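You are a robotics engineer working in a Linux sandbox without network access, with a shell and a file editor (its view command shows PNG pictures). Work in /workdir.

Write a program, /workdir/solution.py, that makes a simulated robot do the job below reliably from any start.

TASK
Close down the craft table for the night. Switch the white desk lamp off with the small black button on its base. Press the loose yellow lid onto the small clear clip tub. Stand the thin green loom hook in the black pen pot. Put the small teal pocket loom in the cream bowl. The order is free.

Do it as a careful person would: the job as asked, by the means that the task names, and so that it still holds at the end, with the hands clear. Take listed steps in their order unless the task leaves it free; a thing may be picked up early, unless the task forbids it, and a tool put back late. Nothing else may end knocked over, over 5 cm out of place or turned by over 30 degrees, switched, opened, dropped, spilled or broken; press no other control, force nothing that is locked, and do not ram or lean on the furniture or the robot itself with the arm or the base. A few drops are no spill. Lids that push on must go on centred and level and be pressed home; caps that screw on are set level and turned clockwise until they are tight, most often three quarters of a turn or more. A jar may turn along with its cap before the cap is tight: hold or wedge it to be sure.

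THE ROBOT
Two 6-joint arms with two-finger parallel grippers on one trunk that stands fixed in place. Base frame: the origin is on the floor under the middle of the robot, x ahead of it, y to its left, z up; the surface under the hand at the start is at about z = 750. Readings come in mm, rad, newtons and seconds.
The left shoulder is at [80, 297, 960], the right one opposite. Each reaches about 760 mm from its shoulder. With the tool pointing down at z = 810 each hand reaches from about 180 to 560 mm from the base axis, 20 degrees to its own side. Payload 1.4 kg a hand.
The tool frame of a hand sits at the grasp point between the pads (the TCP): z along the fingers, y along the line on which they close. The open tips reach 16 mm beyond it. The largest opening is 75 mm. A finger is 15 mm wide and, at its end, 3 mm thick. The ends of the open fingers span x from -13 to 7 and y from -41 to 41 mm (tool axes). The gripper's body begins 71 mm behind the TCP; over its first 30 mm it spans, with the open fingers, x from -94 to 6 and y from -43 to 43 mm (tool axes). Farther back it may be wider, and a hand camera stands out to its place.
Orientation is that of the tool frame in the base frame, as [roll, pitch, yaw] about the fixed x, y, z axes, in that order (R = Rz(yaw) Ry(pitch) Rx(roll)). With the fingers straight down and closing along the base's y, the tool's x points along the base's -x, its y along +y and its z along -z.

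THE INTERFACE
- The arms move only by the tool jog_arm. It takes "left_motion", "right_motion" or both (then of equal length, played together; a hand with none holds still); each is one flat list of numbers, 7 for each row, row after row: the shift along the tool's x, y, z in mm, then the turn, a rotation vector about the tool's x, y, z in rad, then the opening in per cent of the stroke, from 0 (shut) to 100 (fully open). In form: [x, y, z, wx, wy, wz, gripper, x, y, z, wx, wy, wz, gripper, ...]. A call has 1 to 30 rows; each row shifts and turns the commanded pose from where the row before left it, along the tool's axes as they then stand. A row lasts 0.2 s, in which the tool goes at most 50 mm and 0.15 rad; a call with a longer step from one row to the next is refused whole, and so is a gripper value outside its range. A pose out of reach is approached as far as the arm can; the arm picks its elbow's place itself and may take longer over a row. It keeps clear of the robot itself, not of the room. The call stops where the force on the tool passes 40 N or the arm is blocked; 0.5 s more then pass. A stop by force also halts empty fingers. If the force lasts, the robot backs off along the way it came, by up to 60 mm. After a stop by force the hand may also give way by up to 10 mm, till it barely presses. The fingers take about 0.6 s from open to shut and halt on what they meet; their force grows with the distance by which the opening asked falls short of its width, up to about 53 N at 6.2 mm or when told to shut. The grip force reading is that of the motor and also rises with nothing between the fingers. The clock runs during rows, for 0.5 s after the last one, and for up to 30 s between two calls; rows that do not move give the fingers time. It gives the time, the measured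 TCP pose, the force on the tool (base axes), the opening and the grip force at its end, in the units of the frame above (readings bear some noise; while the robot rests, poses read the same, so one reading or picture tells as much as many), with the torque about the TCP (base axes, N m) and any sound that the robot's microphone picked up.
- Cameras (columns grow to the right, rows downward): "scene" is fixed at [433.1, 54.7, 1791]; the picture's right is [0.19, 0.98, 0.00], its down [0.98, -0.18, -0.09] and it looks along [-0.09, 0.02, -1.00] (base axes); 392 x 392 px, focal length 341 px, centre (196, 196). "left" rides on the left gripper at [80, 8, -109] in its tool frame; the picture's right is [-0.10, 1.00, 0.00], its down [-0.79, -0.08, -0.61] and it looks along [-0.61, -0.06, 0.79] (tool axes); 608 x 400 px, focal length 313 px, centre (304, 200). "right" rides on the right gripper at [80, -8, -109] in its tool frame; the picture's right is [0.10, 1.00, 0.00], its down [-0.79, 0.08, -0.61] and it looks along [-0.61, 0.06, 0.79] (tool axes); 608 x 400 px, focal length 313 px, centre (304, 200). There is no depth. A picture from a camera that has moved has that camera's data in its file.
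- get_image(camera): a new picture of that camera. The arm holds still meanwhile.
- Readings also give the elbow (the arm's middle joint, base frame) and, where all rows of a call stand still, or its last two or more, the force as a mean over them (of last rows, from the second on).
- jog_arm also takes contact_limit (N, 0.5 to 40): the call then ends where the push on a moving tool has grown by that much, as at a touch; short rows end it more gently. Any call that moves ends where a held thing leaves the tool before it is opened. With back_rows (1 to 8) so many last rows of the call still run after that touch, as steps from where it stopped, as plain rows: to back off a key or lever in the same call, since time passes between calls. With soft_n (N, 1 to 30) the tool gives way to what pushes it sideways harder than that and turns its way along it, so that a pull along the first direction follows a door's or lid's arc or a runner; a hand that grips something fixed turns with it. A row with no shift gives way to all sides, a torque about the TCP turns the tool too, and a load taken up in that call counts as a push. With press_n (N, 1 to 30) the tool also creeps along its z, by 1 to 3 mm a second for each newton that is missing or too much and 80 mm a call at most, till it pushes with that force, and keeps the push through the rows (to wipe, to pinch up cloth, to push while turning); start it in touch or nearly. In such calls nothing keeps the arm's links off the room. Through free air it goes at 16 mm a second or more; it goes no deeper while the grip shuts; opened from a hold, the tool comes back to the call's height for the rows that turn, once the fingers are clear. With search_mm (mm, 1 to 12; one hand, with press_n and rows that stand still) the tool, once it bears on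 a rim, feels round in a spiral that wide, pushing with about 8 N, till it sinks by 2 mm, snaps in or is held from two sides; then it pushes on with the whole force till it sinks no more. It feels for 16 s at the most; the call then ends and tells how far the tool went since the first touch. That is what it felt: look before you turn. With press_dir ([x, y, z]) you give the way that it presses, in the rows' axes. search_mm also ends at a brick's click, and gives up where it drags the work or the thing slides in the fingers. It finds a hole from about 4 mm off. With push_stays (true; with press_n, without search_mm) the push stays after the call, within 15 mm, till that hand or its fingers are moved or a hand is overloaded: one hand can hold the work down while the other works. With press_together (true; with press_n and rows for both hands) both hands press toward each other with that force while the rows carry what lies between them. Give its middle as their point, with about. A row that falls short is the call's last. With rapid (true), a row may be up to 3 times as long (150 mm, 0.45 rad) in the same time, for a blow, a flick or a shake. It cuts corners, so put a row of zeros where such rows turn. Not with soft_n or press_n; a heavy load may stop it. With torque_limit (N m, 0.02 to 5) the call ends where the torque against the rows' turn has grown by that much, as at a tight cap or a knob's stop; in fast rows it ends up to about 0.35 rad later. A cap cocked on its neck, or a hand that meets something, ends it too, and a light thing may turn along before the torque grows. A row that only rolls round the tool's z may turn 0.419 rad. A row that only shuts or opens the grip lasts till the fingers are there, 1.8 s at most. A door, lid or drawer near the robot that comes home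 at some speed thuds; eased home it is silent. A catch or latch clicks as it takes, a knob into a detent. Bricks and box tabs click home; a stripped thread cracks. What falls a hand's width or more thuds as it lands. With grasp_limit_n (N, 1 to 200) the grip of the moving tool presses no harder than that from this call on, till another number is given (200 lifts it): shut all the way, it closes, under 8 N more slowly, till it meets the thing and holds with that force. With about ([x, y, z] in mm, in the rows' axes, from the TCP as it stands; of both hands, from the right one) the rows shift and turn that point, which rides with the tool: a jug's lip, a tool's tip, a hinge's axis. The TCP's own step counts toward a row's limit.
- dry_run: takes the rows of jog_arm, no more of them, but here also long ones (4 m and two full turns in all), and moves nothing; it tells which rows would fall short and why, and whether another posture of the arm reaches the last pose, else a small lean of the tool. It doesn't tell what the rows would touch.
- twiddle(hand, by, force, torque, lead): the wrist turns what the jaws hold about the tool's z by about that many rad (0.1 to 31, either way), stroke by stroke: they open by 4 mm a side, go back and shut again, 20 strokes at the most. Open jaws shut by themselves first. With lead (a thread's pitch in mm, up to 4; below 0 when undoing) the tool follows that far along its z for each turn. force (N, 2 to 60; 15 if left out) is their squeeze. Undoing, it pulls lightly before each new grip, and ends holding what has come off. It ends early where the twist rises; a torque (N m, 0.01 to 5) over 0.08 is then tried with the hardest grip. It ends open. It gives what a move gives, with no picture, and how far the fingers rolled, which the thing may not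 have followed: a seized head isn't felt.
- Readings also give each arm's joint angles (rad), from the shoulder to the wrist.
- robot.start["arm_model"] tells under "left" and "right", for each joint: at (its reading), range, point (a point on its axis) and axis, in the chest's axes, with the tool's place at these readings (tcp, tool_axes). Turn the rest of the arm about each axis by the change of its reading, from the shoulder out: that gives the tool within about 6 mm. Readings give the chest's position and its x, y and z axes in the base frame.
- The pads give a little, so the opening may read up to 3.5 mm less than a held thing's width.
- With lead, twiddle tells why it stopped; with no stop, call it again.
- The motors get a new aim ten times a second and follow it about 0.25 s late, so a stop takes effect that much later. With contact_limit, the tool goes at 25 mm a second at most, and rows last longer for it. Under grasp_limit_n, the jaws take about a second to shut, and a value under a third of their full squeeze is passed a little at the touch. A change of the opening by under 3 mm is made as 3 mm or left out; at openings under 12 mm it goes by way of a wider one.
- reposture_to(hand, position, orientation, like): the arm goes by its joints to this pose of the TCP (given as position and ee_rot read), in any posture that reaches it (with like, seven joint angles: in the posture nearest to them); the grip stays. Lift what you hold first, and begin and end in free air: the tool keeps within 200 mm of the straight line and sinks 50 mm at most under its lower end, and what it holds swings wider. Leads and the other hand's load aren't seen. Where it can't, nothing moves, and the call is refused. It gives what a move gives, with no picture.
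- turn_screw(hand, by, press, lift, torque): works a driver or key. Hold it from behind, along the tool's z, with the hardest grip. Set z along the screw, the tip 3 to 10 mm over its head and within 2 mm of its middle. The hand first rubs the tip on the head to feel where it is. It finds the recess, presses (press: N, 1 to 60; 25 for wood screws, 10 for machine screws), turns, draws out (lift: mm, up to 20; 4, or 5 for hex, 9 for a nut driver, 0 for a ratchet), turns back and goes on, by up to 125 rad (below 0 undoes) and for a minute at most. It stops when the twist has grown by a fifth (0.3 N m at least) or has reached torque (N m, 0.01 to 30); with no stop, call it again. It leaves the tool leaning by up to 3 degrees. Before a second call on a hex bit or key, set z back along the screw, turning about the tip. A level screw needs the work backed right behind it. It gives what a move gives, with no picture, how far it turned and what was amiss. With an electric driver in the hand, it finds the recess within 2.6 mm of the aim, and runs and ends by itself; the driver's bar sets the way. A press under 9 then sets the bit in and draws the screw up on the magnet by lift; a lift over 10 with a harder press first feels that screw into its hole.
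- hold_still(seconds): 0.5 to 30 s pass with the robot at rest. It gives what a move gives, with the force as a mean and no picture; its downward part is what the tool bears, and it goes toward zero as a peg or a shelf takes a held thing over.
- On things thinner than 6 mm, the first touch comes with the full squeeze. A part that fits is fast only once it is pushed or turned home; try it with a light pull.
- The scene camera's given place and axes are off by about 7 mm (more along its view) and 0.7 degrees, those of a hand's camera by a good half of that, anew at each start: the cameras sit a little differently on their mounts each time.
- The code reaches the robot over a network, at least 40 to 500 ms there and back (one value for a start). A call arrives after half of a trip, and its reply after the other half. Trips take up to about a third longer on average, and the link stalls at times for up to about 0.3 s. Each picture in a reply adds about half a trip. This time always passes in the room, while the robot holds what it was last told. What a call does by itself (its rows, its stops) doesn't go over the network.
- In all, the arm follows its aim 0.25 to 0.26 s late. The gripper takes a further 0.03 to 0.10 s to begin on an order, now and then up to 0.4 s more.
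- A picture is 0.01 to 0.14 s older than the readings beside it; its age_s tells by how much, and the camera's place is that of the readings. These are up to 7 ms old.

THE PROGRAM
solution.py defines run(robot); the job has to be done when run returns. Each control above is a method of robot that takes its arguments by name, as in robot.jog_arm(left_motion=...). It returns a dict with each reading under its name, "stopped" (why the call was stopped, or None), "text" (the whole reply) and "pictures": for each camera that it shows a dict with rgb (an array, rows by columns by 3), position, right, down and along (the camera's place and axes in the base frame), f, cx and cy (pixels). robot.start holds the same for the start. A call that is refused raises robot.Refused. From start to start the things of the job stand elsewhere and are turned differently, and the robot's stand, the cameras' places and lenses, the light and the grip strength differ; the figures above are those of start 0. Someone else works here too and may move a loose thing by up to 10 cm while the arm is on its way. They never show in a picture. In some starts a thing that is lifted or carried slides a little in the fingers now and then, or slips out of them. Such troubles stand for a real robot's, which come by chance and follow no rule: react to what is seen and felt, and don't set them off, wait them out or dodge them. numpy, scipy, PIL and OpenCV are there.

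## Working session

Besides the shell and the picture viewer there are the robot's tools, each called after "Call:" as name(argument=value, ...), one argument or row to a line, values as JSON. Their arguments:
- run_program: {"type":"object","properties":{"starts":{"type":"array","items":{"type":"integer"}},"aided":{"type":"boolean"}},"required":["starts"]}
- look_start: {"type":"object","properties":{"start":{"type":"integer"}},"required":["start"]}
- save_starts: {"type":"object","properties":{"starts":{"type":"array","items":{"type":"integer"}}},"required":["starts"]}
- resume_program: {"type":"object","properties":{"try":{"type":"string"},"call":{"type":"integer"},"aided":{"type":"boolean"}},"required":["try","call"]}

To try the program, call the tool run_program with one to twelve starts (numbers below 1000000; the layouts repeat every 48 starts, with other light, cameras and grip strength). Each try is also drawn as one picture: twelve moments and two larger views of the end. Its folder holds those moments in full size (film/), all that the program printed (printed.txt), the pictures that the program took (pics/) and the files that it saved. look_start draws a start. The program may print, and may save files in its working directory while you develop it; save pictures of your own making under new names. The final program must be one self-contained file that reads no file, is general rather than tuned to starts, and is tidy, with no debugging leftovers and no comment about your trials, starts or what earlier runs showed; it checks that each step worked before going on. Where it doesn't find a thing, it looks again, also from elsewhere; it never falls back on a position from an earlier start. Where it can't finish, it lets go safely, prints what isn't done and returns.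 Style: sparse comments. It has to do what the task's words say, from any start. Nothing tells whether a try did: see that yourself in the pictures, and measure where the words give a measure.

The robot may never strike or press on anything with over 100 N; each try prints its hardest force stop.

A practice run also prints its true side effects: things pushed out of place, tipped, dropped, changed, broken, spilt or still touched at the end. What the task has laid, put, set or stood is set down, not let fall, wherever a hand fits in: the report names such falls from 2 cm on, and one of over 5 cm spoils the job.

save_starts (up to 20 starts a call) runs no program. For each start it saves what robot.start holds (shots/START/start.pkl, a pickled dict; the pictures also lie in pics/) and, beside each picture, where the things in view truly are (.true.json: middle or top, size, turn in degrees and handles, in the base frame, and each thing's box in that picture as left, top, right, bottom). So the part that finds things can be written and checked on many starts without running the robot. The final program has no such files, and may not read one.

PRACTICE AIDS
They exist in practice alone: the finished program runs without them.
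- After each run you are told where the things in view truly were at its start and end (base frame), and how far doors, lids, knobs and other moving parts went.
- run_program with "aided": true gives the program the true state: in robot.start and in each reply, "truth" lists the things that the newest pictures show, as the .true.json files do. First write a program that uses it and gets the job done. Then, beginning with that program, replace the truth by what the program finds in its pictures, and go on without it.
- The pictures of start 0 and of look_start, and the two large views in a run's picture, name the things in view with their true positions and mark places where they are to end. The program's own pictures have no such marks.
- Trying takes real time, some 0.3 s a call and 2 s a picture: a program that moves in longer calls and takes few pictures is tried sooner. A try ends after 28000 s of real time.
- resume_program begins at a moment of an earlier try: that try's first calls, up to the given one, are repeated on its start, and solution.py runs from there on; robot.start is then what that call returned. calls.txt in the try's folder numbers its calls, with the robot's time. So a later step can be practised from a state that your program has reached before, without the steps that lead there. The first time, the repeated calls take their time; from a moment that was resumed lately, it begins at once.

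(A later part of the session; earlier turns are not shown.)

View /workdir/dev/m.png

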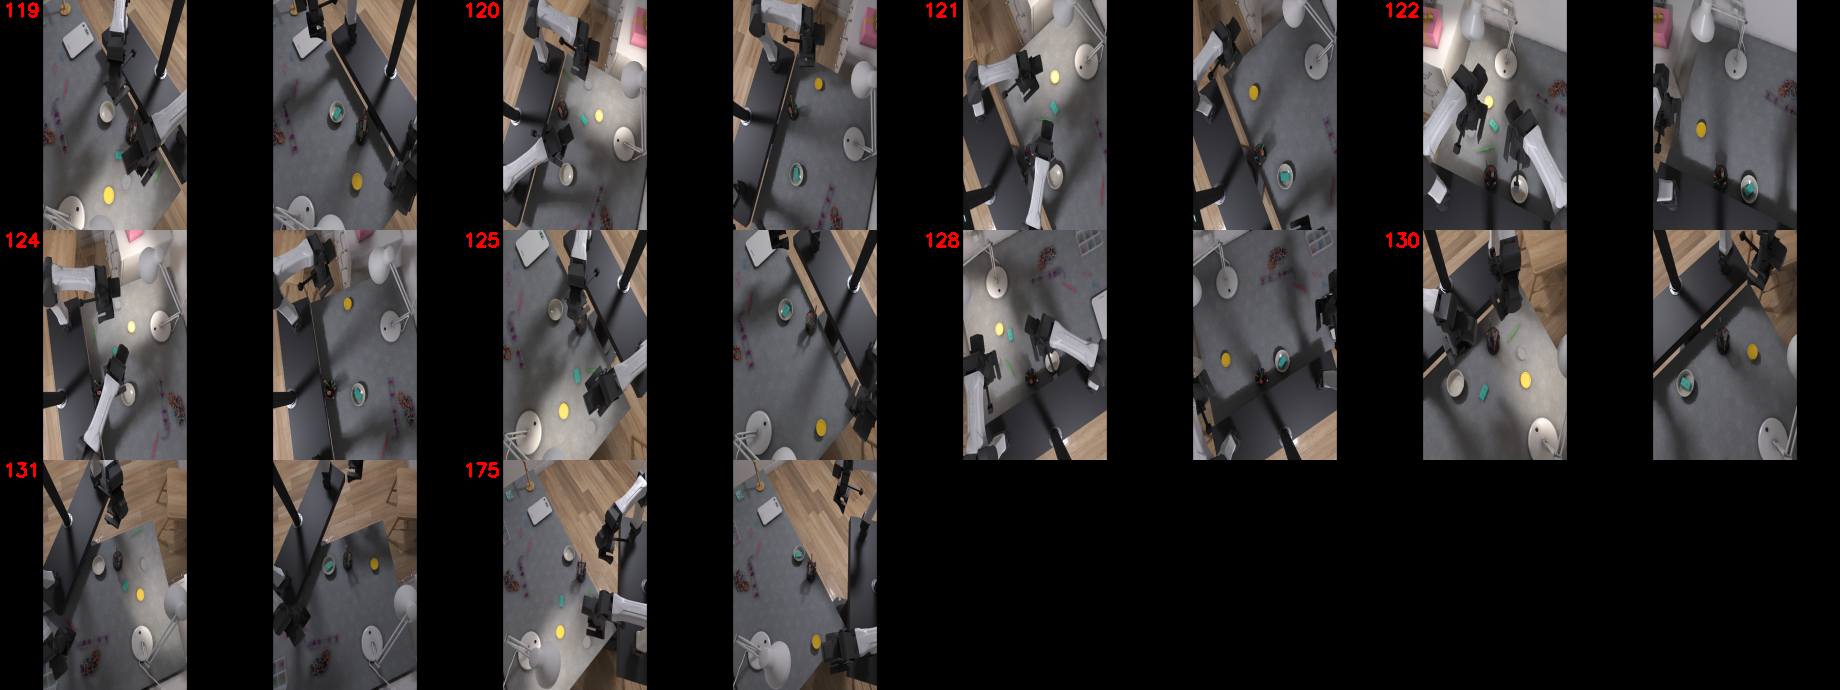

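```bash
cd /workdir; cat build.sh; cat src/c_arm.py
```

```text
#!/bin/sh
# build.sh [dev]: concatenate the parts into solution.py
cd /workdir
cat src/a_*.py src/b_*.py src/c_*.py src/d_*.py src/e_*.py src/f_*.py > solution.py
[ "$1" = dev ] && cat dev/wrap.py >> solution.py
[ -n "$2" ] && cat "$2" >> solution.py
python -m py_compile solution.py && rm -rf __pycache__

# ---------------------------------------------------------------- motion

FINGER = np.array([[7, 0, 16], [-3, 0, 16], [7, 3, 16], [-3, 3, 16], [-50, 0, -38], [-70, 0, -56],
                   [7, 24, -55], [7, 24, -70], [-94, 24, -70]], float)
RAILS = np.array(list(itertools.product((-94.0, 7), (-45, 45), (-64, -92))))
SHUT_TIP = np.array(list(itertools.product((-7.5, 7.5), (-3, 3), [15.7])))

# Balls (x, y, z, radius) that fill the links, each in its own frame.
FINGER_BALLS = np.array([[-3, 1, 11, 4.5], [3, 1, 11, 4.5], [-7, 1, 3, 5.5], [2, 1, 3, 5.5], [-15, 2, -6, 6],
                         [1.5, 2, -6, 6], [-22, 3, -17, 8], [0, 3, -16, 7.5], [-33, 5, -31, 10], [-17, 5, -31, 10],
                         [-2, 5, -28, 9.5], [-48, 9, -50, 14], [-27, 9, -50, 15], [-6, 9, -46, 14],
                         [-82, 10, -64, 12], [-8, 10, -64, 16]])
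HAND_BALLS = np.array([[x, y, -82, 21] for x in (-76, -44, -12) for y in (-27, 0, 27)]
                      + [[-44, 0, z, 35] for z in (-115, -150, -185)]
                      + [[87, 0, -123, 22], [55, 0, -123, 10], [20, 0, -123, 10]], float)
UPPER_BALLS = np.array([[0, 0, z, 48] for z in (0, 66, 132, 198, 264)], float)
FORE_BALLS = np.array([[x, 0, 55, 42] for x in (40, 95, 150, 200)], float)
WRIST_BALLS = np.array([[0, 0, 0, 46], [64, 0, 68, 48]], float)
EMPTY = np.zeros((0, 4))


def hand_balls(opening):
    finger = FINGER_BALLS + [0, opening / 2, 0, 0]
    return np.r_[HAND_BALLS, finger, finger * [1, -1, 1, 1]]


def distance(outside):
    """Distance from a solid, given how far a point is outside it along each of its measures."""
    return norm(np.maximum(outside, 0)) + np.minimum(outside.max(axis=-1), 0)


def placed(balls, p, rot):
    centres = p[..., None, :] + balls[:, :3] @ np.swapaxes(rot, -1, -2)
    return np.concatenate([centres, np.broadcast_to(balls[:, 3:], centres.shape[:-1] + (1,))], axis=-1)


class Arm:
    """One soft arm, steered by its joints so that friction and stiffness can be allowed for."""

    FRICTION, LOAD_FRICTION = np.array([4, 2, 2, 3, 5.5, 4.5]) * 1e-3, np.array([12.5, 4, 5]) * 1e-3
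    STIFFNESS = np.array([80.0, 80, 80, 10, 10, 10]) * 1e3

    def __init__(self, robot, hand, model):
        self.robot, self.hand, self.model = robot, hand, model
        self.sense, self.drag, self.slack = np.zeros((3, 6))
        self.grip, self.load, self.heard = 100.0, EMPTY, ""
        self.read(robot.start)
        self.order = self.q

    def read(self, reply):
        hand = self.hand
        rot = Rotation.from_euler("xyz", reply[hand + "_ee_rot"]).as_matrix()
        self.q = inverse(hand, np.array(reply[hand + "_position"]), rot)
        if not self.q[2] > LOW[2]:
            self.q = np.array(reply[hand + "_joint angles"])[JOINTS]
        self.opening, self.reply = reply[hand + "_opening"], reply
        self.heard += "".join(line for line in reply["text"].splitlines() if line.startswith("heard"))

    def pose(self):
        return self.model.tool(self.q + self.slack, self.sense)

    def point(self, local):
        p, rot = self.pose()
        return p + local @ rot.T

    def joints(self, p, rot):
        return self.model.joints(p, rot, self.sense) - self.slack

    def outline(self):
        """Corner points of both fingers and of their rails."""
        fingers = [(FINGER + [0, self.opening / 2, 0]) * [1, side, 1] for side in (1, -1)]
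        return [self.point(part) for part in (*fingers, RAILS)]

    def balls(self, q, opening=None, load=None):
        hand = np.r_[hand_balls(self.opening if opening is None else opening), self.load if load is None else load]
        parts = zip((UPPER_BALLS, FORE_BALLS, WRIST_BALLS, hand), self.model.frames(q))
        return np.concatenate([placed(balls, *frame) for balls, frame in parts], axis=-2)

    def send(self, orders, **options):
        """Give the motors these aims in turn; tell whether all were carried out."""
        p, rot = forward(self.hand, np.array([self.order, *orders]))
        back = np.swapaxes(rot[:-1], 1, 2)
        rows = []
        for shift, twist in zip(apply(back, p[1:] - p[:-1]), log_rot(back @ rot[1:])):
            n = int(max(norm(shift) / 48, norm(twist) / 0.145) / (3 if options.get("rapid") else 1)) + 1
            rows += [[*shift / n @ exp_rot(twist * k / n), *twist / n, self.grip] for k in range(n)]
        before, self.order = self.order, orders[-1]
        for part in np.array_split(np.array(rows), (len(rows) + 29) // 30):
            try:
                self.read(self.robot.jog_arm(**{self.hand + "_motion": part.ravel().tolist()}, **options))
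            except self.robot.Refused as refusal:
                self.order = before
                raise Trouble(f"a move was refused ({refusal})") from refusal
            if self.reply["stopped"] or "out of reach" in self.reply["text"]:
                self.order, self.drag = self.q, np.zeros(6)
                return False
        return True

    def lead(self, q):
        """The aim that overcomes the joints' friction at these angles."""
        return q + self.drag * (self.FRICTION + (self.LOAD_FRICTION * np.abs(burden(q))) @ np.eye(6)[1:4])

    def follow(self, path, extra=0.0):
        orders = []
        for last, q in zip([self.q, *path], path):
            self.drag = np.clip(self.drag + (q - last) / 0.001, -1, 1)
            self.sense = np.clip(self.sense + (q - last) / 0.002, -1, 1)
            orders.append(np.clip(self.lead(q) + extra, LOW + 0.005, HIGH - 0.005))
        if not self.send(orders):
            raise Trouble("a move was cut short")

    def glide(self, path, speed):
        """Go along a path through free air, with a soft start and stop; speed in mm a row."""
        p, rot = forward(self.hand, path)
        twist, bend = norm(log_rot(rot[1:] @ np.swapaxes(rot[:-1], 1, 2))), np.abs(np.diff(path[:, 2]))
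        way = np.r_[0, np.cumsum(np.max([norm(np.diff(p, axis=0)), 330 * twist, 170 * bend], axis=0) + 1e-6)]
        rows = np.arange(int(way[-1] / speed) + 2)
        pace = np.cumsum(np.minimum(np.minimum(rows, rows[::-1]) * 0.4 + 0.3, 1))
        marks = pace / pace[-1] * way[-1]
        self.follow(np.stack([np.interp(marks, way, joint) for joint in path.T], axis=1))
        self.order = self.lead(self.q)

    def line(self, p, rot):
        """Joint angles along the straight way to a pose; given no axes, the tool may turn to spare the joints."""
        here, axes = self.pose()
        t = np.linspace(0, 1, 13)[:, None]
        if rot is None:
            slope = 1e3 * (self.model.tool(self.q + self.slack + 1e-3 * np.eye(6), self.sense)[0] - here)
            return self.q + t * (slope @ np.linalg.solve(slope.T @ slope + 150 ** 2 * np.eye(3), p - here))
        path = self.joints(here + t * (p - here), exp_rot(t * log_rot(rot @ axes.T)) @ axes)
        if not in_range(path[-1], 0.005) or np.isnan(path).any():
            raise Trouble("a pose is out of reach")
        return path + (self.q - path[0]) * (1 - t)

    def eased(self, p, rot):
        """This place, drawn in as far as it takes to keep the elbow well bent."""
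        spots = p - np.arange(0, 12, 0.25)[:, None] * unit(at_height(p - shoulder(self.hand), 0))
        return spots[np.argmax(self.joints(spots, rot)[:, 2] > 0.5)]

    def shift(self, p, rot, speed=18):
        self.glide(self.line(p, rot), speed)

    def swing_up(self, height, speed):
        """Lift the tool from the shoulder alone, which also takes it a little outward."""
        angle = height / norm((self.pose()[0] - shoulder(self.hand))[:2])
        self.glide(np.linspace(self.q, self.q - angle * np.eye(6)[1], 5), speed)

    def settle(self, p, rot, tolerance=0.8, slack=2.5):
        """Nudge the tool until it stands within tolerance sideways and within slack in height."""
        for _ in range(6):
            miss = p - self.pose()[0]
            if norm(miss[:2]) < tolerance and abs(miss[2]) < slack:
                return
            self.shift(p, rot, 4)

    def torques(self, point):
        """What the joints have to give for one newton downward at a point of the tool."""
        slope, rot = jacobian(self.hand, self.q), forward(self.hand, self.q)[1]
        return -slope[2] - np.cross(slope[3:].T, rot @ point)[:, 2]

    def lower(self, p, rot):
        """Feel down to a pose in short steps, until a touch or a sound; tell the height that is left."""
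        self.heard, extra, torques = "", np.zeros(6), self.torques(np.zeros(3))
        height, push = self.pose()[0][2] - p[2], 0
        for _ in range(20):
            if height < 0.6 + 0.5 * max(push, 0) or push > 3 or self.heard:
                break
            self.follow(self.line(p + max(height - 2, -0.3) * UP, rot)[[6, 12]], extra)
            height, extra = self.pose()[0][2] - p[2], self.order - self.lead(self.q)
            push = extra * self.STIFFNESS @ torques / (torques @ torques)
        if push > 2:
            self.drag = np.zeros(6)
            self.send([self.q])
        self.order = self.lead(self.q)
        return height

    def press(self, point, forces, sound, deepest):
        """Push a point of the tool straight down, ever harder, until the sound is heard; then let up."""
        give, start, rest = self.torques(point) / self.STIFFNESS, self.point(point), self.order
        for force in forces:
            if sound in self.heard or self.point(point)[2] < deepest or norm(self.point(point) - start) > 12:
                break
            # An aim that stays far from the tool makes the robot stop, so such a push is kept short.
            short = bool(norm(forward(self.hand, rest + force * give)[0] - forward(self.hand, self.q)[0]) > 92)
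            if not self.send([rest + force * give, rest + 8 * give][:1 + short], rapid=short):
                return sound in self.heard
        self.send([rest])
        return sound in self.heard

    def set_grip(self, opening, **options):
        self.grip = float(np.clip(100 * opening / STROKE, 0, 100))
        self.send([self.order], **options)


class Room:
    """What the arms have to keep clear of."""

    MARGIN = 18.0
    FIXED = np.array([[-90, -440, 790, 152, 440, 858], [-80, -35, 790, -12, 35, 1700]], float)

    def __init__(self, arms):
        self.arms = arms
        # Where a thing's post is left out, its finer parts count instead.
        self.posts, self.parts, self.balls = {}, {}, {}
        # Until they are found, the pot may stand anywhere and the lamp's shade hang anywhere far out.
        self.boxes = {"any pot": np.array([[165, -900, 0, 1000, 900, 932.0]]),
                      "any lamp": np.array([[485, -900, 1040, 1000, 900, 1300.0]]),
                      "clutter": np.array([[165, -900, 0, 1000, 900, 770.0]])}
        self.dice = np.random.default_rng(0)

    def gaps(self, balls, arm, without=(), parts=True):
        """Distance of each ball from everything but its own arm."""
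        def chosen(table, *more):
            return np.concatenate([*more, *(part for name, part in table.items() if name not in without)])

        other = self.arms[OTHER[arm.hand]]
        at = balls[..., None, :3]
        posts, boxes = chosen(self.posts, EMPTY), chosen(self.boxes, self.FIXED)
        spheres = chosen(self.balls, EMPTY if "arm" in without else other.balls(other.q),
                         *(self.parts.get(name, EMPTY) for name in without if parts))
        beside = np.stack([norm(at[..., :2] - posts[:, :2]) - posts[:, 2], at[..., 2] - posts[:, 3]], axis=-1)
        gaps = [distance(beside), distance(np.maximum(boxes[:, :3] - at, at - boxes[:, 3:]))]
        gaps.append(cdist(at.reshape(-1, 3), spheres[:, :3]).reshape(*at.shape[:-2], len(spheres)) - spheres[:, 3])
        # The fingertips may touch the table.
        gaps.append(at[..., 2] - TABLE + 15 * (balls[..., 3:] < 8))
        return np.concatenate(gaps, axis=-1).min(axis=-1) - balls[..., 3]

    def clearance(self, arm, q, without=(), opening=None, load=None):
        """Least distance for each set of joint angles; far below zero where they are out of range."""
        result, valid = np.full(q.shape[:-1], -999.0), in_range(q)
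        if valid.any():
            balls = arm.balls(q[valid], opening, load)
            own = norm(balls[:, 11:, None, :3] - balls[:, None, :3, :3]) - balls[:, 11:, None, 3] - 48
            # The robot keeps off its own frame as if the fingers were open, and goes by its readings.
            hand = placed(hand_balls(STROKE), *forward(arm.hand, q[valid]))
            frame = distance(np.maximum(self.FIXED[0, :3] - hand[..., :3], hand[..., :3] - self.FIXED[0, 3:]))
            result[valid] = np.c_[self.gaps(balls, arm, without), own.min(axis=2), frame - hand[..., 3] - 9].min(axis=1)
        return result

    def route(self, arm, goal):
        """Corners of a clear way in joint space."""
        ends = np.array([arm.q, goal])
        at_ends = self.clearance(arm, np.clip(ends, LOW + 0.041, HIGH - 0.041)) - 2

        def clear(a, b):
            path = np.linspace(a, b, int(np.abs(b - a).max() / 0.035) + 3)[1:-1]
            need = np.minimum(self.MARGIN, (at_ends + 50 * norm(path[:, None] - ends)).min(axis=1))
            return (self.clearance(arm, np.clip(path, LOW + 0.041, HIGH - 0.041)) > need).all()

        def length(via):
            path = np.array([ends[0], via, goal])
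            swept = forward(arm.hand, np.r_[np.linspace(*path[:2], 4), np.linspace(*path[1:], 4)])[0]
            turned, moved = (norm(np.diff(way, axis=0)).sum() for way in (path, swept))
            return turned + moved / (60 if len(arm.load) else 200)

        if clear(*ends):
            return ends
        leaving, arriving = [], []
        for spread in (0.06, 0.15, 0.15, 0.3, 0.3, 0.6, 0.15, 0.3, 0.6, 0.9):
            vias = ends[0] + self.dice.random((200, 1)) * (goal - ends[0]) + spread * self.dice.normal(size=(200, 6))
            for via in sorted(vias[self.clearance(arm, vias) > self.MARGIN + 6], key=length)[:50]:
                left, arrived = clear(ends[0], via), clear(via, goal)
                if left and arrived:
                    return np.array([ends[0], via, goal])
                leaving += [via] * int(left)
                arriving += [via] * int(arrived)
            pairs = sorted(itertools.product(leaving[-25:], arriving[-25:]), key=lambda pair: norm(pair[0] - pair[1]))
            for first, second in pairs[:40]:
                if clear(first, second):
                    return np.array([ends[0], first, second, goal])
        raise Trouble("there is no clear way")

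    def travel(self, arm, goal, opening=None):
        """Take a clear way. Fingers that are to narrow do so before it, and to widen after it."""
        if opening is not None and opening < arm.opening - 3:
            arm.set_grip(opening)
        for corner in self.route(arm, goal)[1:]:
            arm.glide(np.linspace(arm.q, corner, 25), 26 if len(arm.load) else 36)
        if opening is not None and opening > arm.opening + 3:
            arm.set_grip(opening)

    def vantage(self, arm, target, distance, without, dislike):
        """Cost and joint angles of the best pose for a picture of target; dislike rates the lines of sight."""
        radial = bearing(target - shoulder(arm.hand))
        options = np.array(list(itertools.product((1, 1.25, 1.6, 2.0), range(-60, 61, 30), range(-30, 71, 10),
                                                  (-80, -40, 0, 40, 80))))
        far = options[:, 0] * distance
        rot = aim(radial + options[:, 1] * DEG, options[:, 2] * DEG, options[:, 3] * DEG)
        place, axes = arm.model.eye()
        ray = rot @ axes @ unit(np.array([0, -0.42 if len(arm.load) else -0.3, 1]))
        q = arm.joints(target - far[:, None] * ray - rot @ place, rot)
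        cost = (2 * np.log(options[:, 0]) + dislike(ray) + 0.1 * norm(q - arm.q) + 8 * shaky(q)
                + 0.002 * np.abs(options[:, [1, 3]]).sum(axis=1))
        for group in np.array_split(np.argsort(np.where(in_range(q, 0.1), cost, 99)), 20):
            sight = target - np.linspace(0.15, 0.9, 12)[:, None] * (far[:, None] * ray)[group, None]
            sight = np.concatenate([sight, np.full(sight.shape[:2] + (1,), 12.0)], axis=2)
            good = (self.clearance(arm, q[group], opening=STROKE) > self.MARGIN + 6) & in_range(q[group], 0.1)
            good &= self.gaps(sight, arm, (*without, *self.boxes), False).min(axis=1) > -6
            if good.any():
                return cost[group[good][0]], q[group[good][0]]
        return np.inf, None
```

```bash
cd /workdir; cat src/f_job.py
```

```text
# ---------------------------------------------------------------- the job

# Poses for a sweep over the table: distance from the shoulder, swing, tilt, lean and roll in degrees.
SWEEP = [(200, -5, -6, 0, 0), (250, -8, 8, 12, 35), (330, -5, 32, 0, -20), (370, -35, 35, -12, 0),
         (330, -38, 12, 12, -35), (270, -42, -3, 0, 35), (290, -62, 3, -10, 0)]
FAR_SWEEP = [(400, -56, 24, -10, -30), (420, -47, 34, 12, 30), (410, -40, 22, 0, 0), (430, -30, 36, -8, -35),
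             (410, -20, 24, 10, 30), (420, -2, 30, 0, 0)]
# Height and distance for a close look; radius and top as an obstacle.
THINGS = {"pot": (860, 250, 41, 897), "lamp": (765, 300, 86, 772), "bowl": (780, 270, 53, 788),
          "tub": (775, 200, 33, 782), "lid": (755, 220, 34, 761), "loom": (755, 220, 36, 774),
          "hook": (753, 310, 5, 757)}
SQUEEZE = {"lid": 26, "loom": 28, "hook": 200}


class Lookout:
    """Takes the pictures and keeps track of where the things are."""

    def __init__(self, robot):
        self.robot, self.survey = robot, Survey(robot.start)
        self.arms = {hand: Arm(robot, hand, self.survey.models[hand]) for hand in HANDS}
        self.room, self.where, self.hints = Room(self.arms), {}, {}
        self.overview, self.lit = [], None

    def stance(self, arm, radius, swing, tilt=0, lean=0, roll=0):
        swing, lean, roll = SIDE[arm.hand] * DEG * np.array([swing, lean, roll])
        p = at_height(shoulder(arm.hand) + radius * heading(swing), 985)
        return arm.joints(p, aim(swing, tilt * DEG) @ turn(0, lean) @ turn(2, roll))

    def park(self, arm):
        goal = self.stance(arm, 200, 18)
        if norm(goal - arm.q) > 0.15:
            self.room.travel(arm, goal)

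    def go(self, arm, q, opening=None):
        other = self.arms[OTHER[arm.hand]]
        if not len(other.load):
            self.park(other)
        self.room.travel(arm, q, opening)

    def shoot(self, arm):
        """A picture by a hand's camera, taken anew if the arm has not come to rest yet."""
        for _ in range(3):
            picture = self.robot.get_image(camera=arm.hand)["pictures"][arm.hand]
            if norm(log_rot(camera_pose(picture)[1].T @ forward(arm.hand, arm.q)[1] @ arm.model.mount[1])) < 0.4 * DEG:
                break
            arm.read(self.robot.hold_still(seconds=1.5))
        return picture

    def picture(self, arm, shot=None):
        view, other = View(shot or self.shoot(arm), arm.hand, arm.q, arm.sense), self.arms[OTHER[arm.hand]]
        view.place, view.axes = arm.model.camera(arm.q + arm.slack, arm.sense)
        for part in arm.outline():
            view.hide(part, 4)
        if len(other.load):
            return view
        view.hide_balls(other.balls(other.q))
        self.survey.add(view)
        arm.slack = view.slack
        return view

    def sweep(self, arms, stances):
        views = []
        for arm, stance in itertools.product(arms, stances):
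            q = self.stance(arm, *stance)
            if self.room.clearance(arm, q[None], ["arm"])[0] > 10:
                self.go(arm, q)
                views.append(self.picture(arm))
        return views

    def usable_arms(self):
        """While one arm holds something, the other is left where it is."""
        return [arm for arm in self.arms.values() if len(arm.load)] or list(self.arms.values())

    def park_both(self):
        for arm in self.arms.values():
            self.park(arm)

    def survey_scene(self):
        self.park_both()
        return View(self.robot.get_image(camera="scene")["pictures"]["scene"])

    def begin(self):
        arms, first = self.arms.values(), self.robot.start["pictures"]
        views = [self.picture(arm, first[arm.hand]) for arm in arms] + self.sweep(arms, SWEEP)
        # An arm that has seen little of the table has to look farther out.
        views += self.sweep([arm for arm in arms if sum(v.ties for v in views if v.hand == arm.hand) < 40], FAR_SWEEP)
        for hand in HANDS:
            self.survey.find_fingers(hand)
        self.survey.retie()
        self.overview, self.lit = views, self.survey_scene()
        for kind in THINGS:
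            shown = self.masked(views, kind)
            self.hints[kind] = hints(shown, kind)
            poses = (measure(shown, kind, near) for near in self.hints[kind][:3])
            rough = np.r_[self.hints[kind][0], 0] if self.hints[kind] and kind not in ("pot", "lamp", "hook") else None
            self.note(kind, next((pose for pose in poses if pose is not None), rough))
        # The tall things bar the way to the others as long as they may be anywhere.
        for kind in "pot", "lamp":
            if kind not in self.where:
                guarded(lambda: self.find(kind))

    def masked(self, views, kind):
        """Copies of the pictures in which the pot's pens and a held thing don't count."""
        views = [copy.copy(view) for view in views]
        for view in views:
            view.free = view.free.copy()
            arm = self.arms[view.hand]
            if kind in HUES and "pot" in self.where:
                pot = np.r_[circle(42, TABLE, 12), circle(50, PENCIL_TOP + 3, 12)] + at_height(self.where["pot"], 0)
                if ((pot - view.place) @ view.axes[:, 2]).min() > 10:
                    view.hide(pot, 2)
            if len(arm.load):
                view.hide_balls(placed(arm.load, *arm.model.tool(view.q + view.slack, view.sense)))
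        return views

    def note(self, kind, pose):
        if pose is None:
            return
        room, (_, _, radius, top) = self.room, THINGS[kind]
        self.where[kind], self.hints[kind] = pose, [middle(kind, pose), *self.hints.get(kind, [])[1:]]
        spots = [middle(kind, pose)]
        if kind == "hook":
            spots = pose[:2] + np.arange(0, HOOK_LENGTH + 1, 16)[:, None] * heading(pose[2])[:2]
        room.posts[kind] = np.array([[*spot, radius, top] for spot in spots])
        room.boxes.pop("any " + kind, None)
        if kind == "pot":
            room.parts[kind], room.balls["pencils"] = pen_balls(pose), pencil_balls(pose)
            room.posts["pot wall"] = np.array([[*pose[:2], 42, 850]])
        elif kind == "bowl":
            wall = np.r_[circle(50, 783, 40), circle(44, 772, 30)] + at_height(pose, 0)
            room.parts[kind] = np.c_[wall, np.full(len(wall), 4.0)]
        elif kind == "lamp":
            room.balls["shade"], room.posts["chest"] = lamp_balls(pose), chest_posts(pose)

    def look(self, kind, near, apart=(), further=1.0):
        """A picture of a place, by the arm that holds something or else by the one that sees it best."""
        def dislike(rays):
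            slope = np.arccos(-rays[:, 2]) - 0.3 * bool(apart)
            return slope ** 2 + sum(3 * np.maximum(0, 0.55 - norm(rays - unit(target - view.place))) for view in apart)

        target = at_height(near, THINGS[kind][0])
        own = ["arm", kind, *["pot wall", "pencils"] * (kind == "pot")]
        away = further * THINGS[kind][1]
        options = [(*self.room.vantage(arm, target, away, own, dislike), arm) for arm in self.usable_arms()]
        _, q, arm = min(options, key=lambda option: option[0] + norm(target - shoulder(option[2].hand)) / 1000)
        if q is None:
            return []
        self.go(arm, q, None if len(arm.load) else STROKE)
        return [self.picture(arm)]

    def inspect(self, kind, near):
        views = self.look(kind, near) if kind == "pot" else []
        for _ in range(2):
            views += self.look(kind, near, views)
            pose = measure(self.masked(views, kind), kind, near) if views else None
            if pose is not None:
                self.hints[kind] = []
                self.note(kind, pose)
                return True
        return False

    def find(self, kind):
        """Fix a thing's place from close by. Where it is not there, search around it and then the whole table."""
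        last = self.hints[kind][:1]
        for search in range(3):
            if search == 1 and last:
                if kind == "pot":
                    self.room.posts[kind] = np.array([[*last[0], 150, PENCIL_TOP]])
                spots = last[0] + circle(60, 0, 4)[:, :2]
                views = [view for spot in spots for view in self.look(kind, spot, further=1.3)]
                self.hints[kind] = hints(self.masked(views, kind), kind, around(last[0], 200)) if views else []
            elif search:
                self.hints[kind] = hints(self.masked(self.sweep(self.usable_arms(), SWEEP + FAR_SWEEP), kind), kind)
            if any(self.inspect(kind, near) for near in self.hints[kind][:3]):
                return
        raise Trouble(f"the {kind} was not found")

    def free_spots(self, kind):
        """Middles of bare parts of the table with room for a thing, the nearest first."""
        box = np.array([170, -420, 640, 480])
        bare = np.any([view.grain(box)[1] for view in self.overview], axis=0)
        bare &= table_top(self.lit, box, [pose[:2] for pose in self.where.values()])
        bare = cv2.morphologyEx(bare.astype(np.uint8), cv2.MORPH_CLOSE, np.ones((21, 21), np.uint8))
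        for x, y, radius, _ in np.concatenate([posts for name, posts in self.room.posts.items() if name != kind]):
            cv2.circle(bare, (int(x - box[0]), int(y - box[1])), int(radius) + 10, 0, -1)
        room = cv2.distanceTransform(np.pad(bare, 1), cv2.DIST_L2, 3)[1:-1:35, 1:-1:35]
        spots = np.argwhere(room > (72 if kind == "hook" else 52))[:, ::-1] * 35 + box[:2]
        spots = spots[np.argsort(norm(spots - [380, 0]) + norm(spots - self.where[kind][:2]) / 2)][:24]
        return np.c_[spots, np.full(len(spots), TABLE)]


class Job(Lookout):
    """The four steps, and the checks of their results."""

    def __init__(self, robot):
        super().__init__(robot)
        self.planner = Planner(self.room, self.where)
        self.held, self.snapped = None, False

    def reach(self, arm, p, rot, opening=None):
        q = arm.joints(p, rot)
        if not in_range(q):
            raise Trouble("a pose is out of reach")
        self.go(arm, q, opening)

    def rise(self, arm, height):
        """Lift the tool, letting it turn where the arm is nearly straight or at a joint's end."""
        p, rot = arm.pose()
        if arm.q[2] < 0.7:
            arm.swing_up(height, 10)
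        else:
            arm.shift(p + height * UP, rot if in_range(arm.joints(p + height * UP, rot), 0.02) else None, 14)

    def check_grip(self, arm, hold):
        if not max(hold.width - 4.5, 2) < arm.opening < hold.width + 4:
            raise Trouble(f"the {hold.kind} is not in the fingers as it should be")

    def pick(self, arm, hold, choice):
        kind, before = hold.kind, self.where[hold.kind]
        p, rot = hold.tool(*(part[choice] for part in lying(hold, before)[:2]))
        self.reach(arm, p + 12 * UP - 55 * rot[:, 2], rot, hold.opening)
        pose = measure(self.masked([self.picture(arm)], kind), kind, before, before)
        if pose is None:
            raise Trouble(f"the {kind} is not where it was")
        twist = {"lid": 0, "loom": wrap(2 * (pose[2] - before[2])) / 2, "hook": wrap(pose[2] - before[2])}[kind]
        self.note(kind, pose)
        if norm(pose[:2] - before[:2]) > 12 or abs(twist) > 8 * DEG:
            raise Trouble(f"the {kind} has been moved")
        origin = [part[choice] for part in lying(hold, np.r_[pose[:2], before[2] + twist])[:2]]
        p, rot = hold.tool(*origin)
        arm.shift(p + 15 * UP, rot)
        arm.settle(p + 15 * UP, rot, 1.5)
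        arm.shift(p + 3 * UP, rot, 6)
        if arm.lower(p, rot) > 3:
            raise Trouble(f"the fingers did not get down beside the {kind}")
        arm.set_grip(0, grasp_limit_n=SQUEEZE[kind])
        self.check_grip(arm, hold)
        hold.shut_at(arm.pose()[0], *origin)
        self.held, arm.load = (arm, hold, *origin), hold.load()
        del self.room.posts[kind]
        self.rise(arm, 42)
        self.check_grip(arm, hold)

    def let_go(self, arm, hold):
        arm.set_grip(hold.width + 12)
        self.held, arm.load = None, EMPTY
        self.rise(arm, 55)

    def set_down(self, arm, hold, p, axes):
        """Lay a held thing on the table."""
        pose = np.r_[p[:2], bearing(axes[:, 0])]
        hold.slide(np.zeros(3), np.zeros(3))
        p, rot = hold.tool(p, axes)
        self.reach(arm, p + 42 * UP, rot)
        arm.shift(p + 12 * UP, rot, 10)
        arm.lower(p, rot)
        self.let_go(arm, hold)
        self.note(hold.kind, pose)

    def fetch(self, kind):
        """Pick a thing up so that it can be put in its place, moving it on the table first if need be."""
        for moves in range(3):
            self.find(kind)
            arm, hold, choice, stop = self.planner.fetch(kind, self.free_spots(kind) if moves < 2 else None)
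            self.pick(arm, hold, choice)
            if stop is None:
                break
            self.set_down(arm, hold, *stop)
        return arm, hold

    def see_hold(self, arm, hold, view):
        """Correct the hold where the lid or the loom has slid between the fingers; tell by how much."""
        def shape(x):
            return arm.point((SHAPES[hold.kind] @ exp_rot(x[3:]).T + x[:3] - p) @ rot)

        self.check_grip(arm, hold)
        (p, rot), before = hold.as_picked, hold.p
        closing, expected = np.abs(rot[:, 1]), view.project(arm.point((SHAPES[hold.kind] - hold.p) @ hold.rot))
        for patch in coloured(view, hold.kind):
            apart = np.abs(beyond(rim_points(view, patch), expected))
            if len(apart) > 20 and np.percentile(apart, 60) < (4 if hold.kind == "lid" else 7):
                return 0.0
            fit = fit_outline(view, patch, shape, np.zeros(6), np.r_[8 - 7 * closing, 0.01 + 0.15 * closing])
            if fit:
                hold.slide(fit[0][:3], fit[0][3:])
                arm.load = hold.load()
                return norm(hold.p - before)
        raise Trouble(f"the {hold.kind} sits badly in the fingers")

    def home_pose(self, arm, hold, like=None):
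        cost, p, rot = self.planner.at_home(arm, hold, like, reserve=0.0)
        if cost == np.inf:
            raise Trouble(f"the {hold.kind} cannot be brought to its place as it is held")
        return p, rot

    def bring(self, arm, hold):
        """Carry the lid or the loom to where one picture shows both it and its place; give the tool's goal."""
        home = Planner.HOME[hold.kind]
        for _ in range(3):
            p, rot = self.home_pose(arm, hold)
            spots = p - np.array([[50, 0, 36], [42, 0, 75], [28, 0, 110], [0, 0, 100]])[int(home == "bowl"):] @ rot.T
            spots[:, 2] = np.maximum(spots[:, 2], p[2] + 36)
            q = arm.joints(spots, rot)
            clear = self.room.clearance(arm, q, ["arm"]) > 10
            self.reach(arm, spots[clear][shaky(q[clear]).argmin()] if clear.any() else p + 45 * UP, rot)
            view, before = self.picture(arm), self.where[home]
            self.see_hold(arm, hold, view)
            pose = measure(self.masked([view], home), home, before)
            self.note(home, pose)
            if pose is None:
                self.find(home)
            elif norm(pose[:2] - before[:2]) < 10:
                return self.home_pose(arm, hold, rot)
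        raise Trouble(f"the {home} cannot be made out")

    def seat_lid(self, arm, hold, p, rot):
        """Press the lid on: lightly while it may rest on the tub's rim, and harder once it has slid off that."""
        arm.shift(p + 11 * UP, rot, 5)
        arm.settle(p + 11 * UP, rot, 0.8)
        arm.lower(p - 4 * UP, rot)
        self.check_grip(arm, hold)
        for highest, forces in (9, (5, 9, 14)), (3.2, (14, 19, 24, 29)):
            if -3 < arm.pose()[0][2] - p[2] < highest and arm.press(-hold.p @ hold.rot, forces, "snap", LID_SEAT - 12):
                return True
        return False

    def close_tub(self):
        self.find("tub")
        arm, hold = self.fetch("lid")
        for outward in -0.5, -2.2, 1.2, -0.5:
            p, rot = self.bring(arm, hold)
            arm.shift(p + 22 * UP, rot, 12)
            if self.see_hold(arm, hold, self.picture(arm)) > 1:
                p, rot = self.home_pose(arm, hold, rot)
            self.snapped = self.seat_lid(arm, hold, p + outward * unit(at_height(p - shoulder(arm.hand), 0)), rot)
            if self.snapped:
                return self.let_go(arm, hold)
            self.rise(arm, 30)
        raise Trouble("the lid did not snap on")

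    def tub_is_closed(self):
        if not self.snapped:
            return False
        views = self.look("tub", self.where["tub"])
        pose = consensus([seen for view in views for seen in spot_flat(view, "lid", LID_SEAT)], np.pi)
        self.snapped = pose is not None
        self.note("tub", pose)
        return self.snapped

    def stow_loom(self):
        self.find("bowl")
        arm, hold = self.fetch("loom")
        p, rot = self.bring(arm, hold)
        arm.shift(p + 40 * UP, rot)
        arm.shift(p + 10 * UP, rot, 8)
        if arm.lower(p - 2 * UP, rot) > 14:
            raise Trouble("the loom did not get down into the bowl")
        self.let_go(arm, hold)

    def loom_is_stowed(self):
        views = self.look("bowl", self.where["bowl"])
        bowl = measure(views, "bowl", self.where["bowl"]) if views else None
        for patch in coloured(views[0], "loom") if bowl is not None else []:
            spots = views[0].on_plane(np.argwhere(patch)[:, ::-1], BOWL_FLOOR + 8)
            if len(spots) > 300 and np.percentile(norm(spots[:, :2] - bowl[:2]), 98) < 52:
                return True
        return False

    def check_hook(self, arm, hold):
        """Let the other hand's camera see how the hook hangs; tell whether the pot is still below it."""
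        other, (p, rot) = self.arms[OTHER[arm.hand]], arm.pose()
        _, q = self.room.vantage(other, at_height(self.where["pot"], 960), 380, ["pot", "pencils", "arm"],
                                 lambda rays: 3 * (1 - np.abs(rays @ rot[:, 1])))
        if q is None:
            return True
        self.room.travel(other, q, STROKE)
        view = self.picture(other)
        self.park(other)
        axes = rot @ hold.as_picked[1].T
        pinch = np.array([hold.along, 0, HOOK_RADIUS])
        at = p + axes @ (pinch - hold.as_picked[0])
        for ends, _ in rods(view, p, rot[:, 1]):
            way = unit(ends[norm(ends - at).argmax()] - ends[norm(ends - at).argmin()]) @ axes
            if norm(ends - at).min() < 30 and abs(way[1]) < 0.2:
                twist = np.array([0, -np.arctan2(way[2], way[0]), 0])
                twist *= norm(twist) > 2.5 * DEG
                hold.slide(pinch - exp_rot(twist) @ pinch, twist)
                arm.load = hold.load()
        marks = np.c_[self.where["pot"][2:].reshape(3, 2), [MARKER_TOP - 3, PENCIL_TOP - 4, PENCIL_TOP - 4]]
        red = sample(cv2.dilate(reddish(view), np.ones((9, 9), np.uint8)), view.project(marks)) > 0.6
        return (red | ~view.sees(marks)).sum() >= 2

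    def stand_hook(self):
        self.find("pot")
        arm, hold = self.fetch("hook")
        for _ in range(3):
            p, rot = self.home_pose(arm, hold)
            self.reach(arm, p + 180 * UP if in_range(arm.joints(p + 180 * UP, rot)) else p + 145 * UP, rot)
            self.check_grip(arm, hold)
            if self.check_hook(arm, hold):
                break
            self.find("pot")
        p, rot = self.home_pose(arm, hold, rot)
        arm.shift(p + 145 * UP, rot)
        arm.settle(p + 145 * UP, rot, 1.8)
        self.check_grip(arm, hold)
        arm.shift(p + 12 * UP, rot, 10)
        if arm.lower(p, rot) > 25:
            raise Trouble("the hook did not get down into the pot")
        self.let_go(arm, hold)

    def hook_is_in_pot(self):
        pot, views = self.where["pot"], []
        for _ in range(3):
            views += self.look("pot", pot, views)
            for view in self.masked(views[-1:], "pot"):
                view.hide_balls(pencil_balls(pot, POT_FLOOR) + [0, 0, 0, 1])
                inside = np.r_[circle(36, 845, 16), circle(52, 885, 16)] + at_height(pot, 0)
                pixels = np.argwhere(hued(view, "hook") > 110)[:, ::-1]
                if len(pixels) and (beyond(pixels, view.project(inside)) < 0).sum() > 25:
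                    return True
        return False

    def leave_button(self, arm, point):
        """Lift the fingertip well clear, rolling it off the button if it clings, so as not to drag the lamp."""
        low = arm.point(point)[2]
        arm.swing_up(28, 6)
        if arm.point(point)[2] < low + 9:
            p, rot = arm.pose()
            rot = rot @ turn(2, -0.45 * np.arctan2(rot[2, 1], -rot[2, 0]))
            arm.shift(arm.eased(p, rot), rot, 12)
        for _ in range(2):
            if arm.point(point)[2] < BUTTON_TOP + 16:
                arm.swing_up(28, 6)

    def switch_off(self):
        self.find("lamp")
        arm, p, rot, point = self.planner.poke(at_height(self.where["lamp"], BUTTON_TOP), ["lamp"])
        hover = p + 45 * UP - 55 * rot[:, 2]
        self.reach(arm, hover, rot, 0)
        button = measure_button(self.picture(arm), self.where["lamp"])
        if button is None:
            raise Trouble("the lamp's button cannot be made out")
        # The soft wrist draws the fingertip back a little as it presses with its edge.
        outward = unit(at_height(rot[:, 2], 0))
        p = p + at_height(button - self.where["lamp"], 0) + np.interp(abs(rot[2, 1]), (0.7, 0.9), (2.3, 0.5)) * outward
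        goal = p = arm.eased(p, rot)
        for _ in range(3):
            arm.shift(arm.eased(goal + 15 * UP + 3.5 * outward, rot), rot, 12)
            arm.lower(goal + 1.5 * UP, None)
            if norm((arm.pose()[0] - p)[:2]) < 4:
                arm.press(point, 0.3 * 1.3 ** np.arange(14), "click", BUTTON_TOP - 7)
            goal = arm.eased(goal - 0.6 * at_height(arm.pose()[0] - p, 0), rot)
            self.leave_button(arm, point)
            arm.shift(hover, rot, 12)
            if arm.heard:
                break

    def lamp_is_off(self):
        """Whether the pool of light on the table has gone since the start."""
        view, pose = self.survey_scene(), self.where.get("lamp")
        if pose is None:
            return False
        ratio = (blur(view.rgb.mean(axis=2), 2) + 5) / (blur(self.lit.rgb.mean(axis=2), 2) + 5)
        pool = np.concatenate([circle(radius, TABLE) for radius in (40, 80, 120, 160)]) + [-180, 100, 0]
        pool = at_height(middle("lamp", pose), 0) + pool @ turn(2, pose[2]).T
        seen = sample(ratio, view.project(pool))[view.sees(pool)]
        return len(seen) > 0 and np.percentile(seen, 25) < 0.85 * np.percentile(ratio, 75)

    def put_back(self):
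        """Lay a held thing where it lay before; if it has slipped out, note where to look for it."""
        arm, hold, *origin = self.held
        self.rise(arm, 150 if hold.kind == "hook" and 860 < arm.pose()[0][2] < 1020 else 40)
        if arm.opening > 2:
            self.set_down(arm, hold, *origin)
        else:
            self.hints[hold.kind] = [arm.pose()[0][:2], *self.hints[hold.kind]]
            self.held, arm.load = None, EMPTY

    def put_down_here(self):
        """Feel down to whatever is below a held thing, and leave it there."""
        arm, hold, *_ = self.held
        p, rot = arm.pose()
        heights = [np.inf, p[2]]
        while heights[-1] < heights[-2] - 20:
            arm.lower(at_height(p, TABLE + hold.p[2]), rot)
            heights.append(arm.pose()[0][2])
        self.hints[hold.kind] = [p[:2]]
        self.let_go(arm, hold)

    def draw_back(self):
        for arm in self.arms.values():
            if arm.pose()[0][2] < 810:
                arm.set_grip(arm.opening + 10 * (arm.opening > 2))
                self.rise(arm, 55)

    def recover(self):
        """Free the hands after a step went wrong."""
        for way in self.put_back, self.put_back, self.put_back, self.put_down_here:
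            if self.held:
                guarded(way)
        if not self.held:
            guarded(self.draw_back)

    def attempt(self, step, check):
        if self.held:
            return False
        if guarded(step) is False:
            self.recover()
        return guarded(check)


def guarded(action):
    """An action's result, or False if it goes wrong."""
    try:
        return action()
    except (Trouble, ArithmeticError, LookupError, TypeError, ValueError, cv2.error) as trouble:
        print(f"Setback: {trouble}.")
        return False


def insist(action, times=3):
    """Try an action until it goes through; tell whether it did."""
    return any(guarded(action) is not False for _ in range(times))


def run(robot):
    job = Job(robot)
    steps = {"the lamp is not off": (job.switch_off, job.lamp_is_off),
             "the lid is not on the tub": (job.close_tub, job.tub_is_closed),
             "the loom is not in the bowl": (job.stow_loom, job.loom_is_stowed),
             "the hook is not in the pot": (job.stand_hook, job.hook_is_in_pot)}
    if insist(job.begin):
        for _ in range(2):
            for name, (step, check) in list(steps.items()):
                if any(job.attempt(step, check) for _ in range(3)):
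                    del steps[name]
    insist(job.park_both)
    print("Not done: " + "; ".join(steps) if steps else "All done.")
```

```bash
cd /workdir; ls; ls -d */056* 056* 2>/dev/null; cat dev/wrap.py | head -80; d=$(ls -d */056_start121 056_start121 2>/dev/null | head -1); grep -n -i -B6 -A14 "out of reach" $d/printed.txt | cut -c1-420 | head -70
```

```text
build.sh
dev
pics
runs
shots
solution.py
src
start0
runs/056_start119
runs/056_start120
runs/056_start121
runs/056_start122
runs/056_start124
runs/056_start125
runs/056_start128
runs/056_start130
runs/056_start131
runs/056_start175


# ---- development wrapper
import pickle, time, traceback, functools
np.set_printoptions(precision=1, suppress=True, linewidth=220)
LOGF = open("log.txt", "w"); DEPTH = [0]; JOB = []; EXTRA = []; MOVES = []; NCALL = [0]
def log(*a): print(" " * DEPTH[0] + " ".join(str(x) for x in a), file=LOGF, flush=True)
def brief(x):
    if isinstance(x, Arm): return x.hand
    if isinstance(x, Hold): return "Hold(%s %s tilt %.0f)" % (x.kind, x.p, np.degrees(np.arccos(-x.rot[2, 2])))
    if isinstance(x, View): return "view"
    if isinstance(x, np.ndarray):
        if x.shape == (3, 3): return "R(z=%s)" % np.array2string(x[:, 2], precision=2)
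        return np.array2string(x, precision=2) if x.size <= 8 else "arr%s" % (x.shape,)
    if isinstance(x, (list, tuple)): return "[" + ", ".join(brief(y) for y in x[:5]) + "]"
    if isinstance(x, float): return "%.2f" % x
    return "fn" if callable(x) else str(x)
def traced(f):
    @functools.wraps(f)
    def g(*a, **k):
        log("%s(%s) #%d" % (f.__name__, ", ".join(brief(x) for x in a if not isinstance(x, (Lookout, Planner))), NCALL[0])); DEPTH[0] += 1; t = time.time()
        try: r = f(*a, **k)
        except Trouble as e: log("TROUBLE", e); raise
        finally: DEPTH[0] -= 1
        if a and "fit" in getattr(a[0], "__dict__", {}): log(" FIT", brief(a[0].__dict__.pop("fit")))
        if r is not None: log(" =>", brief(r), "%.1fs" % (time.time() - t))
        return r
    return g
for cls in Lookout, Job:
    for n, f in list(vars(cls).items()):
        if callable(f) and not n.startswith("_") and n not in ("stance", "park", "go", "picture", "shoot", "masked", "check_grip", "reach", "rise", "note", "free_spots", "attempt", "glow", "home_pose"): setattr(cls, n, traced(f))
for n in "lower", "press", "settle", "set_grip": setattr(Arm, n, traced(getattr(Arm, n)))
for n in "fetch", "poke": setattr(Planner, n, traced(getattr(Planner, n)))
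measure = traced(measure); measure_button = traced(measure_button); hints = traced(hints)
_picture = Lookout.picture
def picture(self, arm, shot=None):
    v = _picture(self, arm, shot); v.tool = arm.pose(); v.load = arm.load; v.opening = arm.opening; v.call = NCALL[0]; EXTRA.append(v)
    tr = getattr(self.robot, "last", {}).get("truth")
    if tr: v.truth = tr
    log("pic", len(EXTRA) - 1, arm.hand, "ties", v.ties, "slack", np.degrees(v.slack) * 10); return v
Lookout.picture = picture
_send = Arm.send
def send(self, orders, **o):
    q0 = self.q; ok = _send(self, orders, **o); r = self.reply
    MOVES.append((self.hand, q0, self.q, self.order, inverse(self.hand, *CMD[self.hand]), self.drag, len(orders), len(self.load), self.pose()[0][2]))
    extra = [l for l in r["text"].split("\n") if l and not l.startswith(("left_", "right_", "time_s", "chest")) and "joints allow" not in l and "stops so far" not in l]
    log("mv#%d %s t%.0f" % (NCALL[0], self.hand[0], r["time_s"]), self.pose()[0], "F", np.array(r[self.hand + "_force"]), "o%.1f g%.0f" % (self.opening, r[self.hand + "_grip_force"]), "lag", np.round(np.nan_to_num(1e3 * (inverse(self.hand, *CMD[self.hand]) - self.q))).astype(int), *([">>", r["stopped"], extra] if extra or r["stopped"] else []))
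    return ok
Arm.send = send
_init = Job.__init__
def init(self, robot): _init(self, robot); JOB.append(self)
Job.__init__ = init
CMD = {}
def posed(r, h): return np.array(r[h + "_position"]), Rotation.from_euler("xyz", r[h + "_ee_rot"]).as_matrix()
class Counted:
    def __init__(self, robot): CMD.update({h: posed(robot.start, h) for h in HANDS}); self.robot, self.start = robot, robot.start; self.Refused = robot.Refused
    last = {}
    def __getattr__(self, n):
        f = getattr(self.robot, n)
        def g(*a, **k):
            NCALL[0] += 1; r = self.last = f(*a, **k)
            if n == "hold_still": log("TROUBLE-RETAKE")
            for h in HANDS:
                if h + "_motion" in k:
                    p, R = CMD[h]
                    for row in np.reshape(k[h + "_motion"], (-1, 7)): p, R = p + R @ row[:3], R @ exp_rot(row[3:6])
                    CMD[h] = (p, R) if not (r["stopped"] or "out of reach" in r["text"]) else posed(r, h)
            return r
        return g
_run = run
def run(robot):
    try: _run(Counted(robot))
    except Exception: log(traceback.format_exc()); print(traceback.format_exc()[-700:])
    finally:
        j = JOB[0]
        pickle.dump(dict(moves=MOVES, start=robot.start, ties=j.survey.ties, views=[v.__dict__ for v in EXTRA], where=j.where, models={h: m.__dict__ for h, m in j.survey.models.items()}), open("log.pkl", "wb"))
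_see = Job.see_hold
def see_hold(self, arm, hold, view):
    r = _see(self, arm, hold, view); tr = {t["name"]: np.array(t.get("centre", [0, 0, 0])) for t in getattr(view, "truth", [])}
    if hold.kind == "lid" and "lid" in tr and "clip tub" in tr:
```

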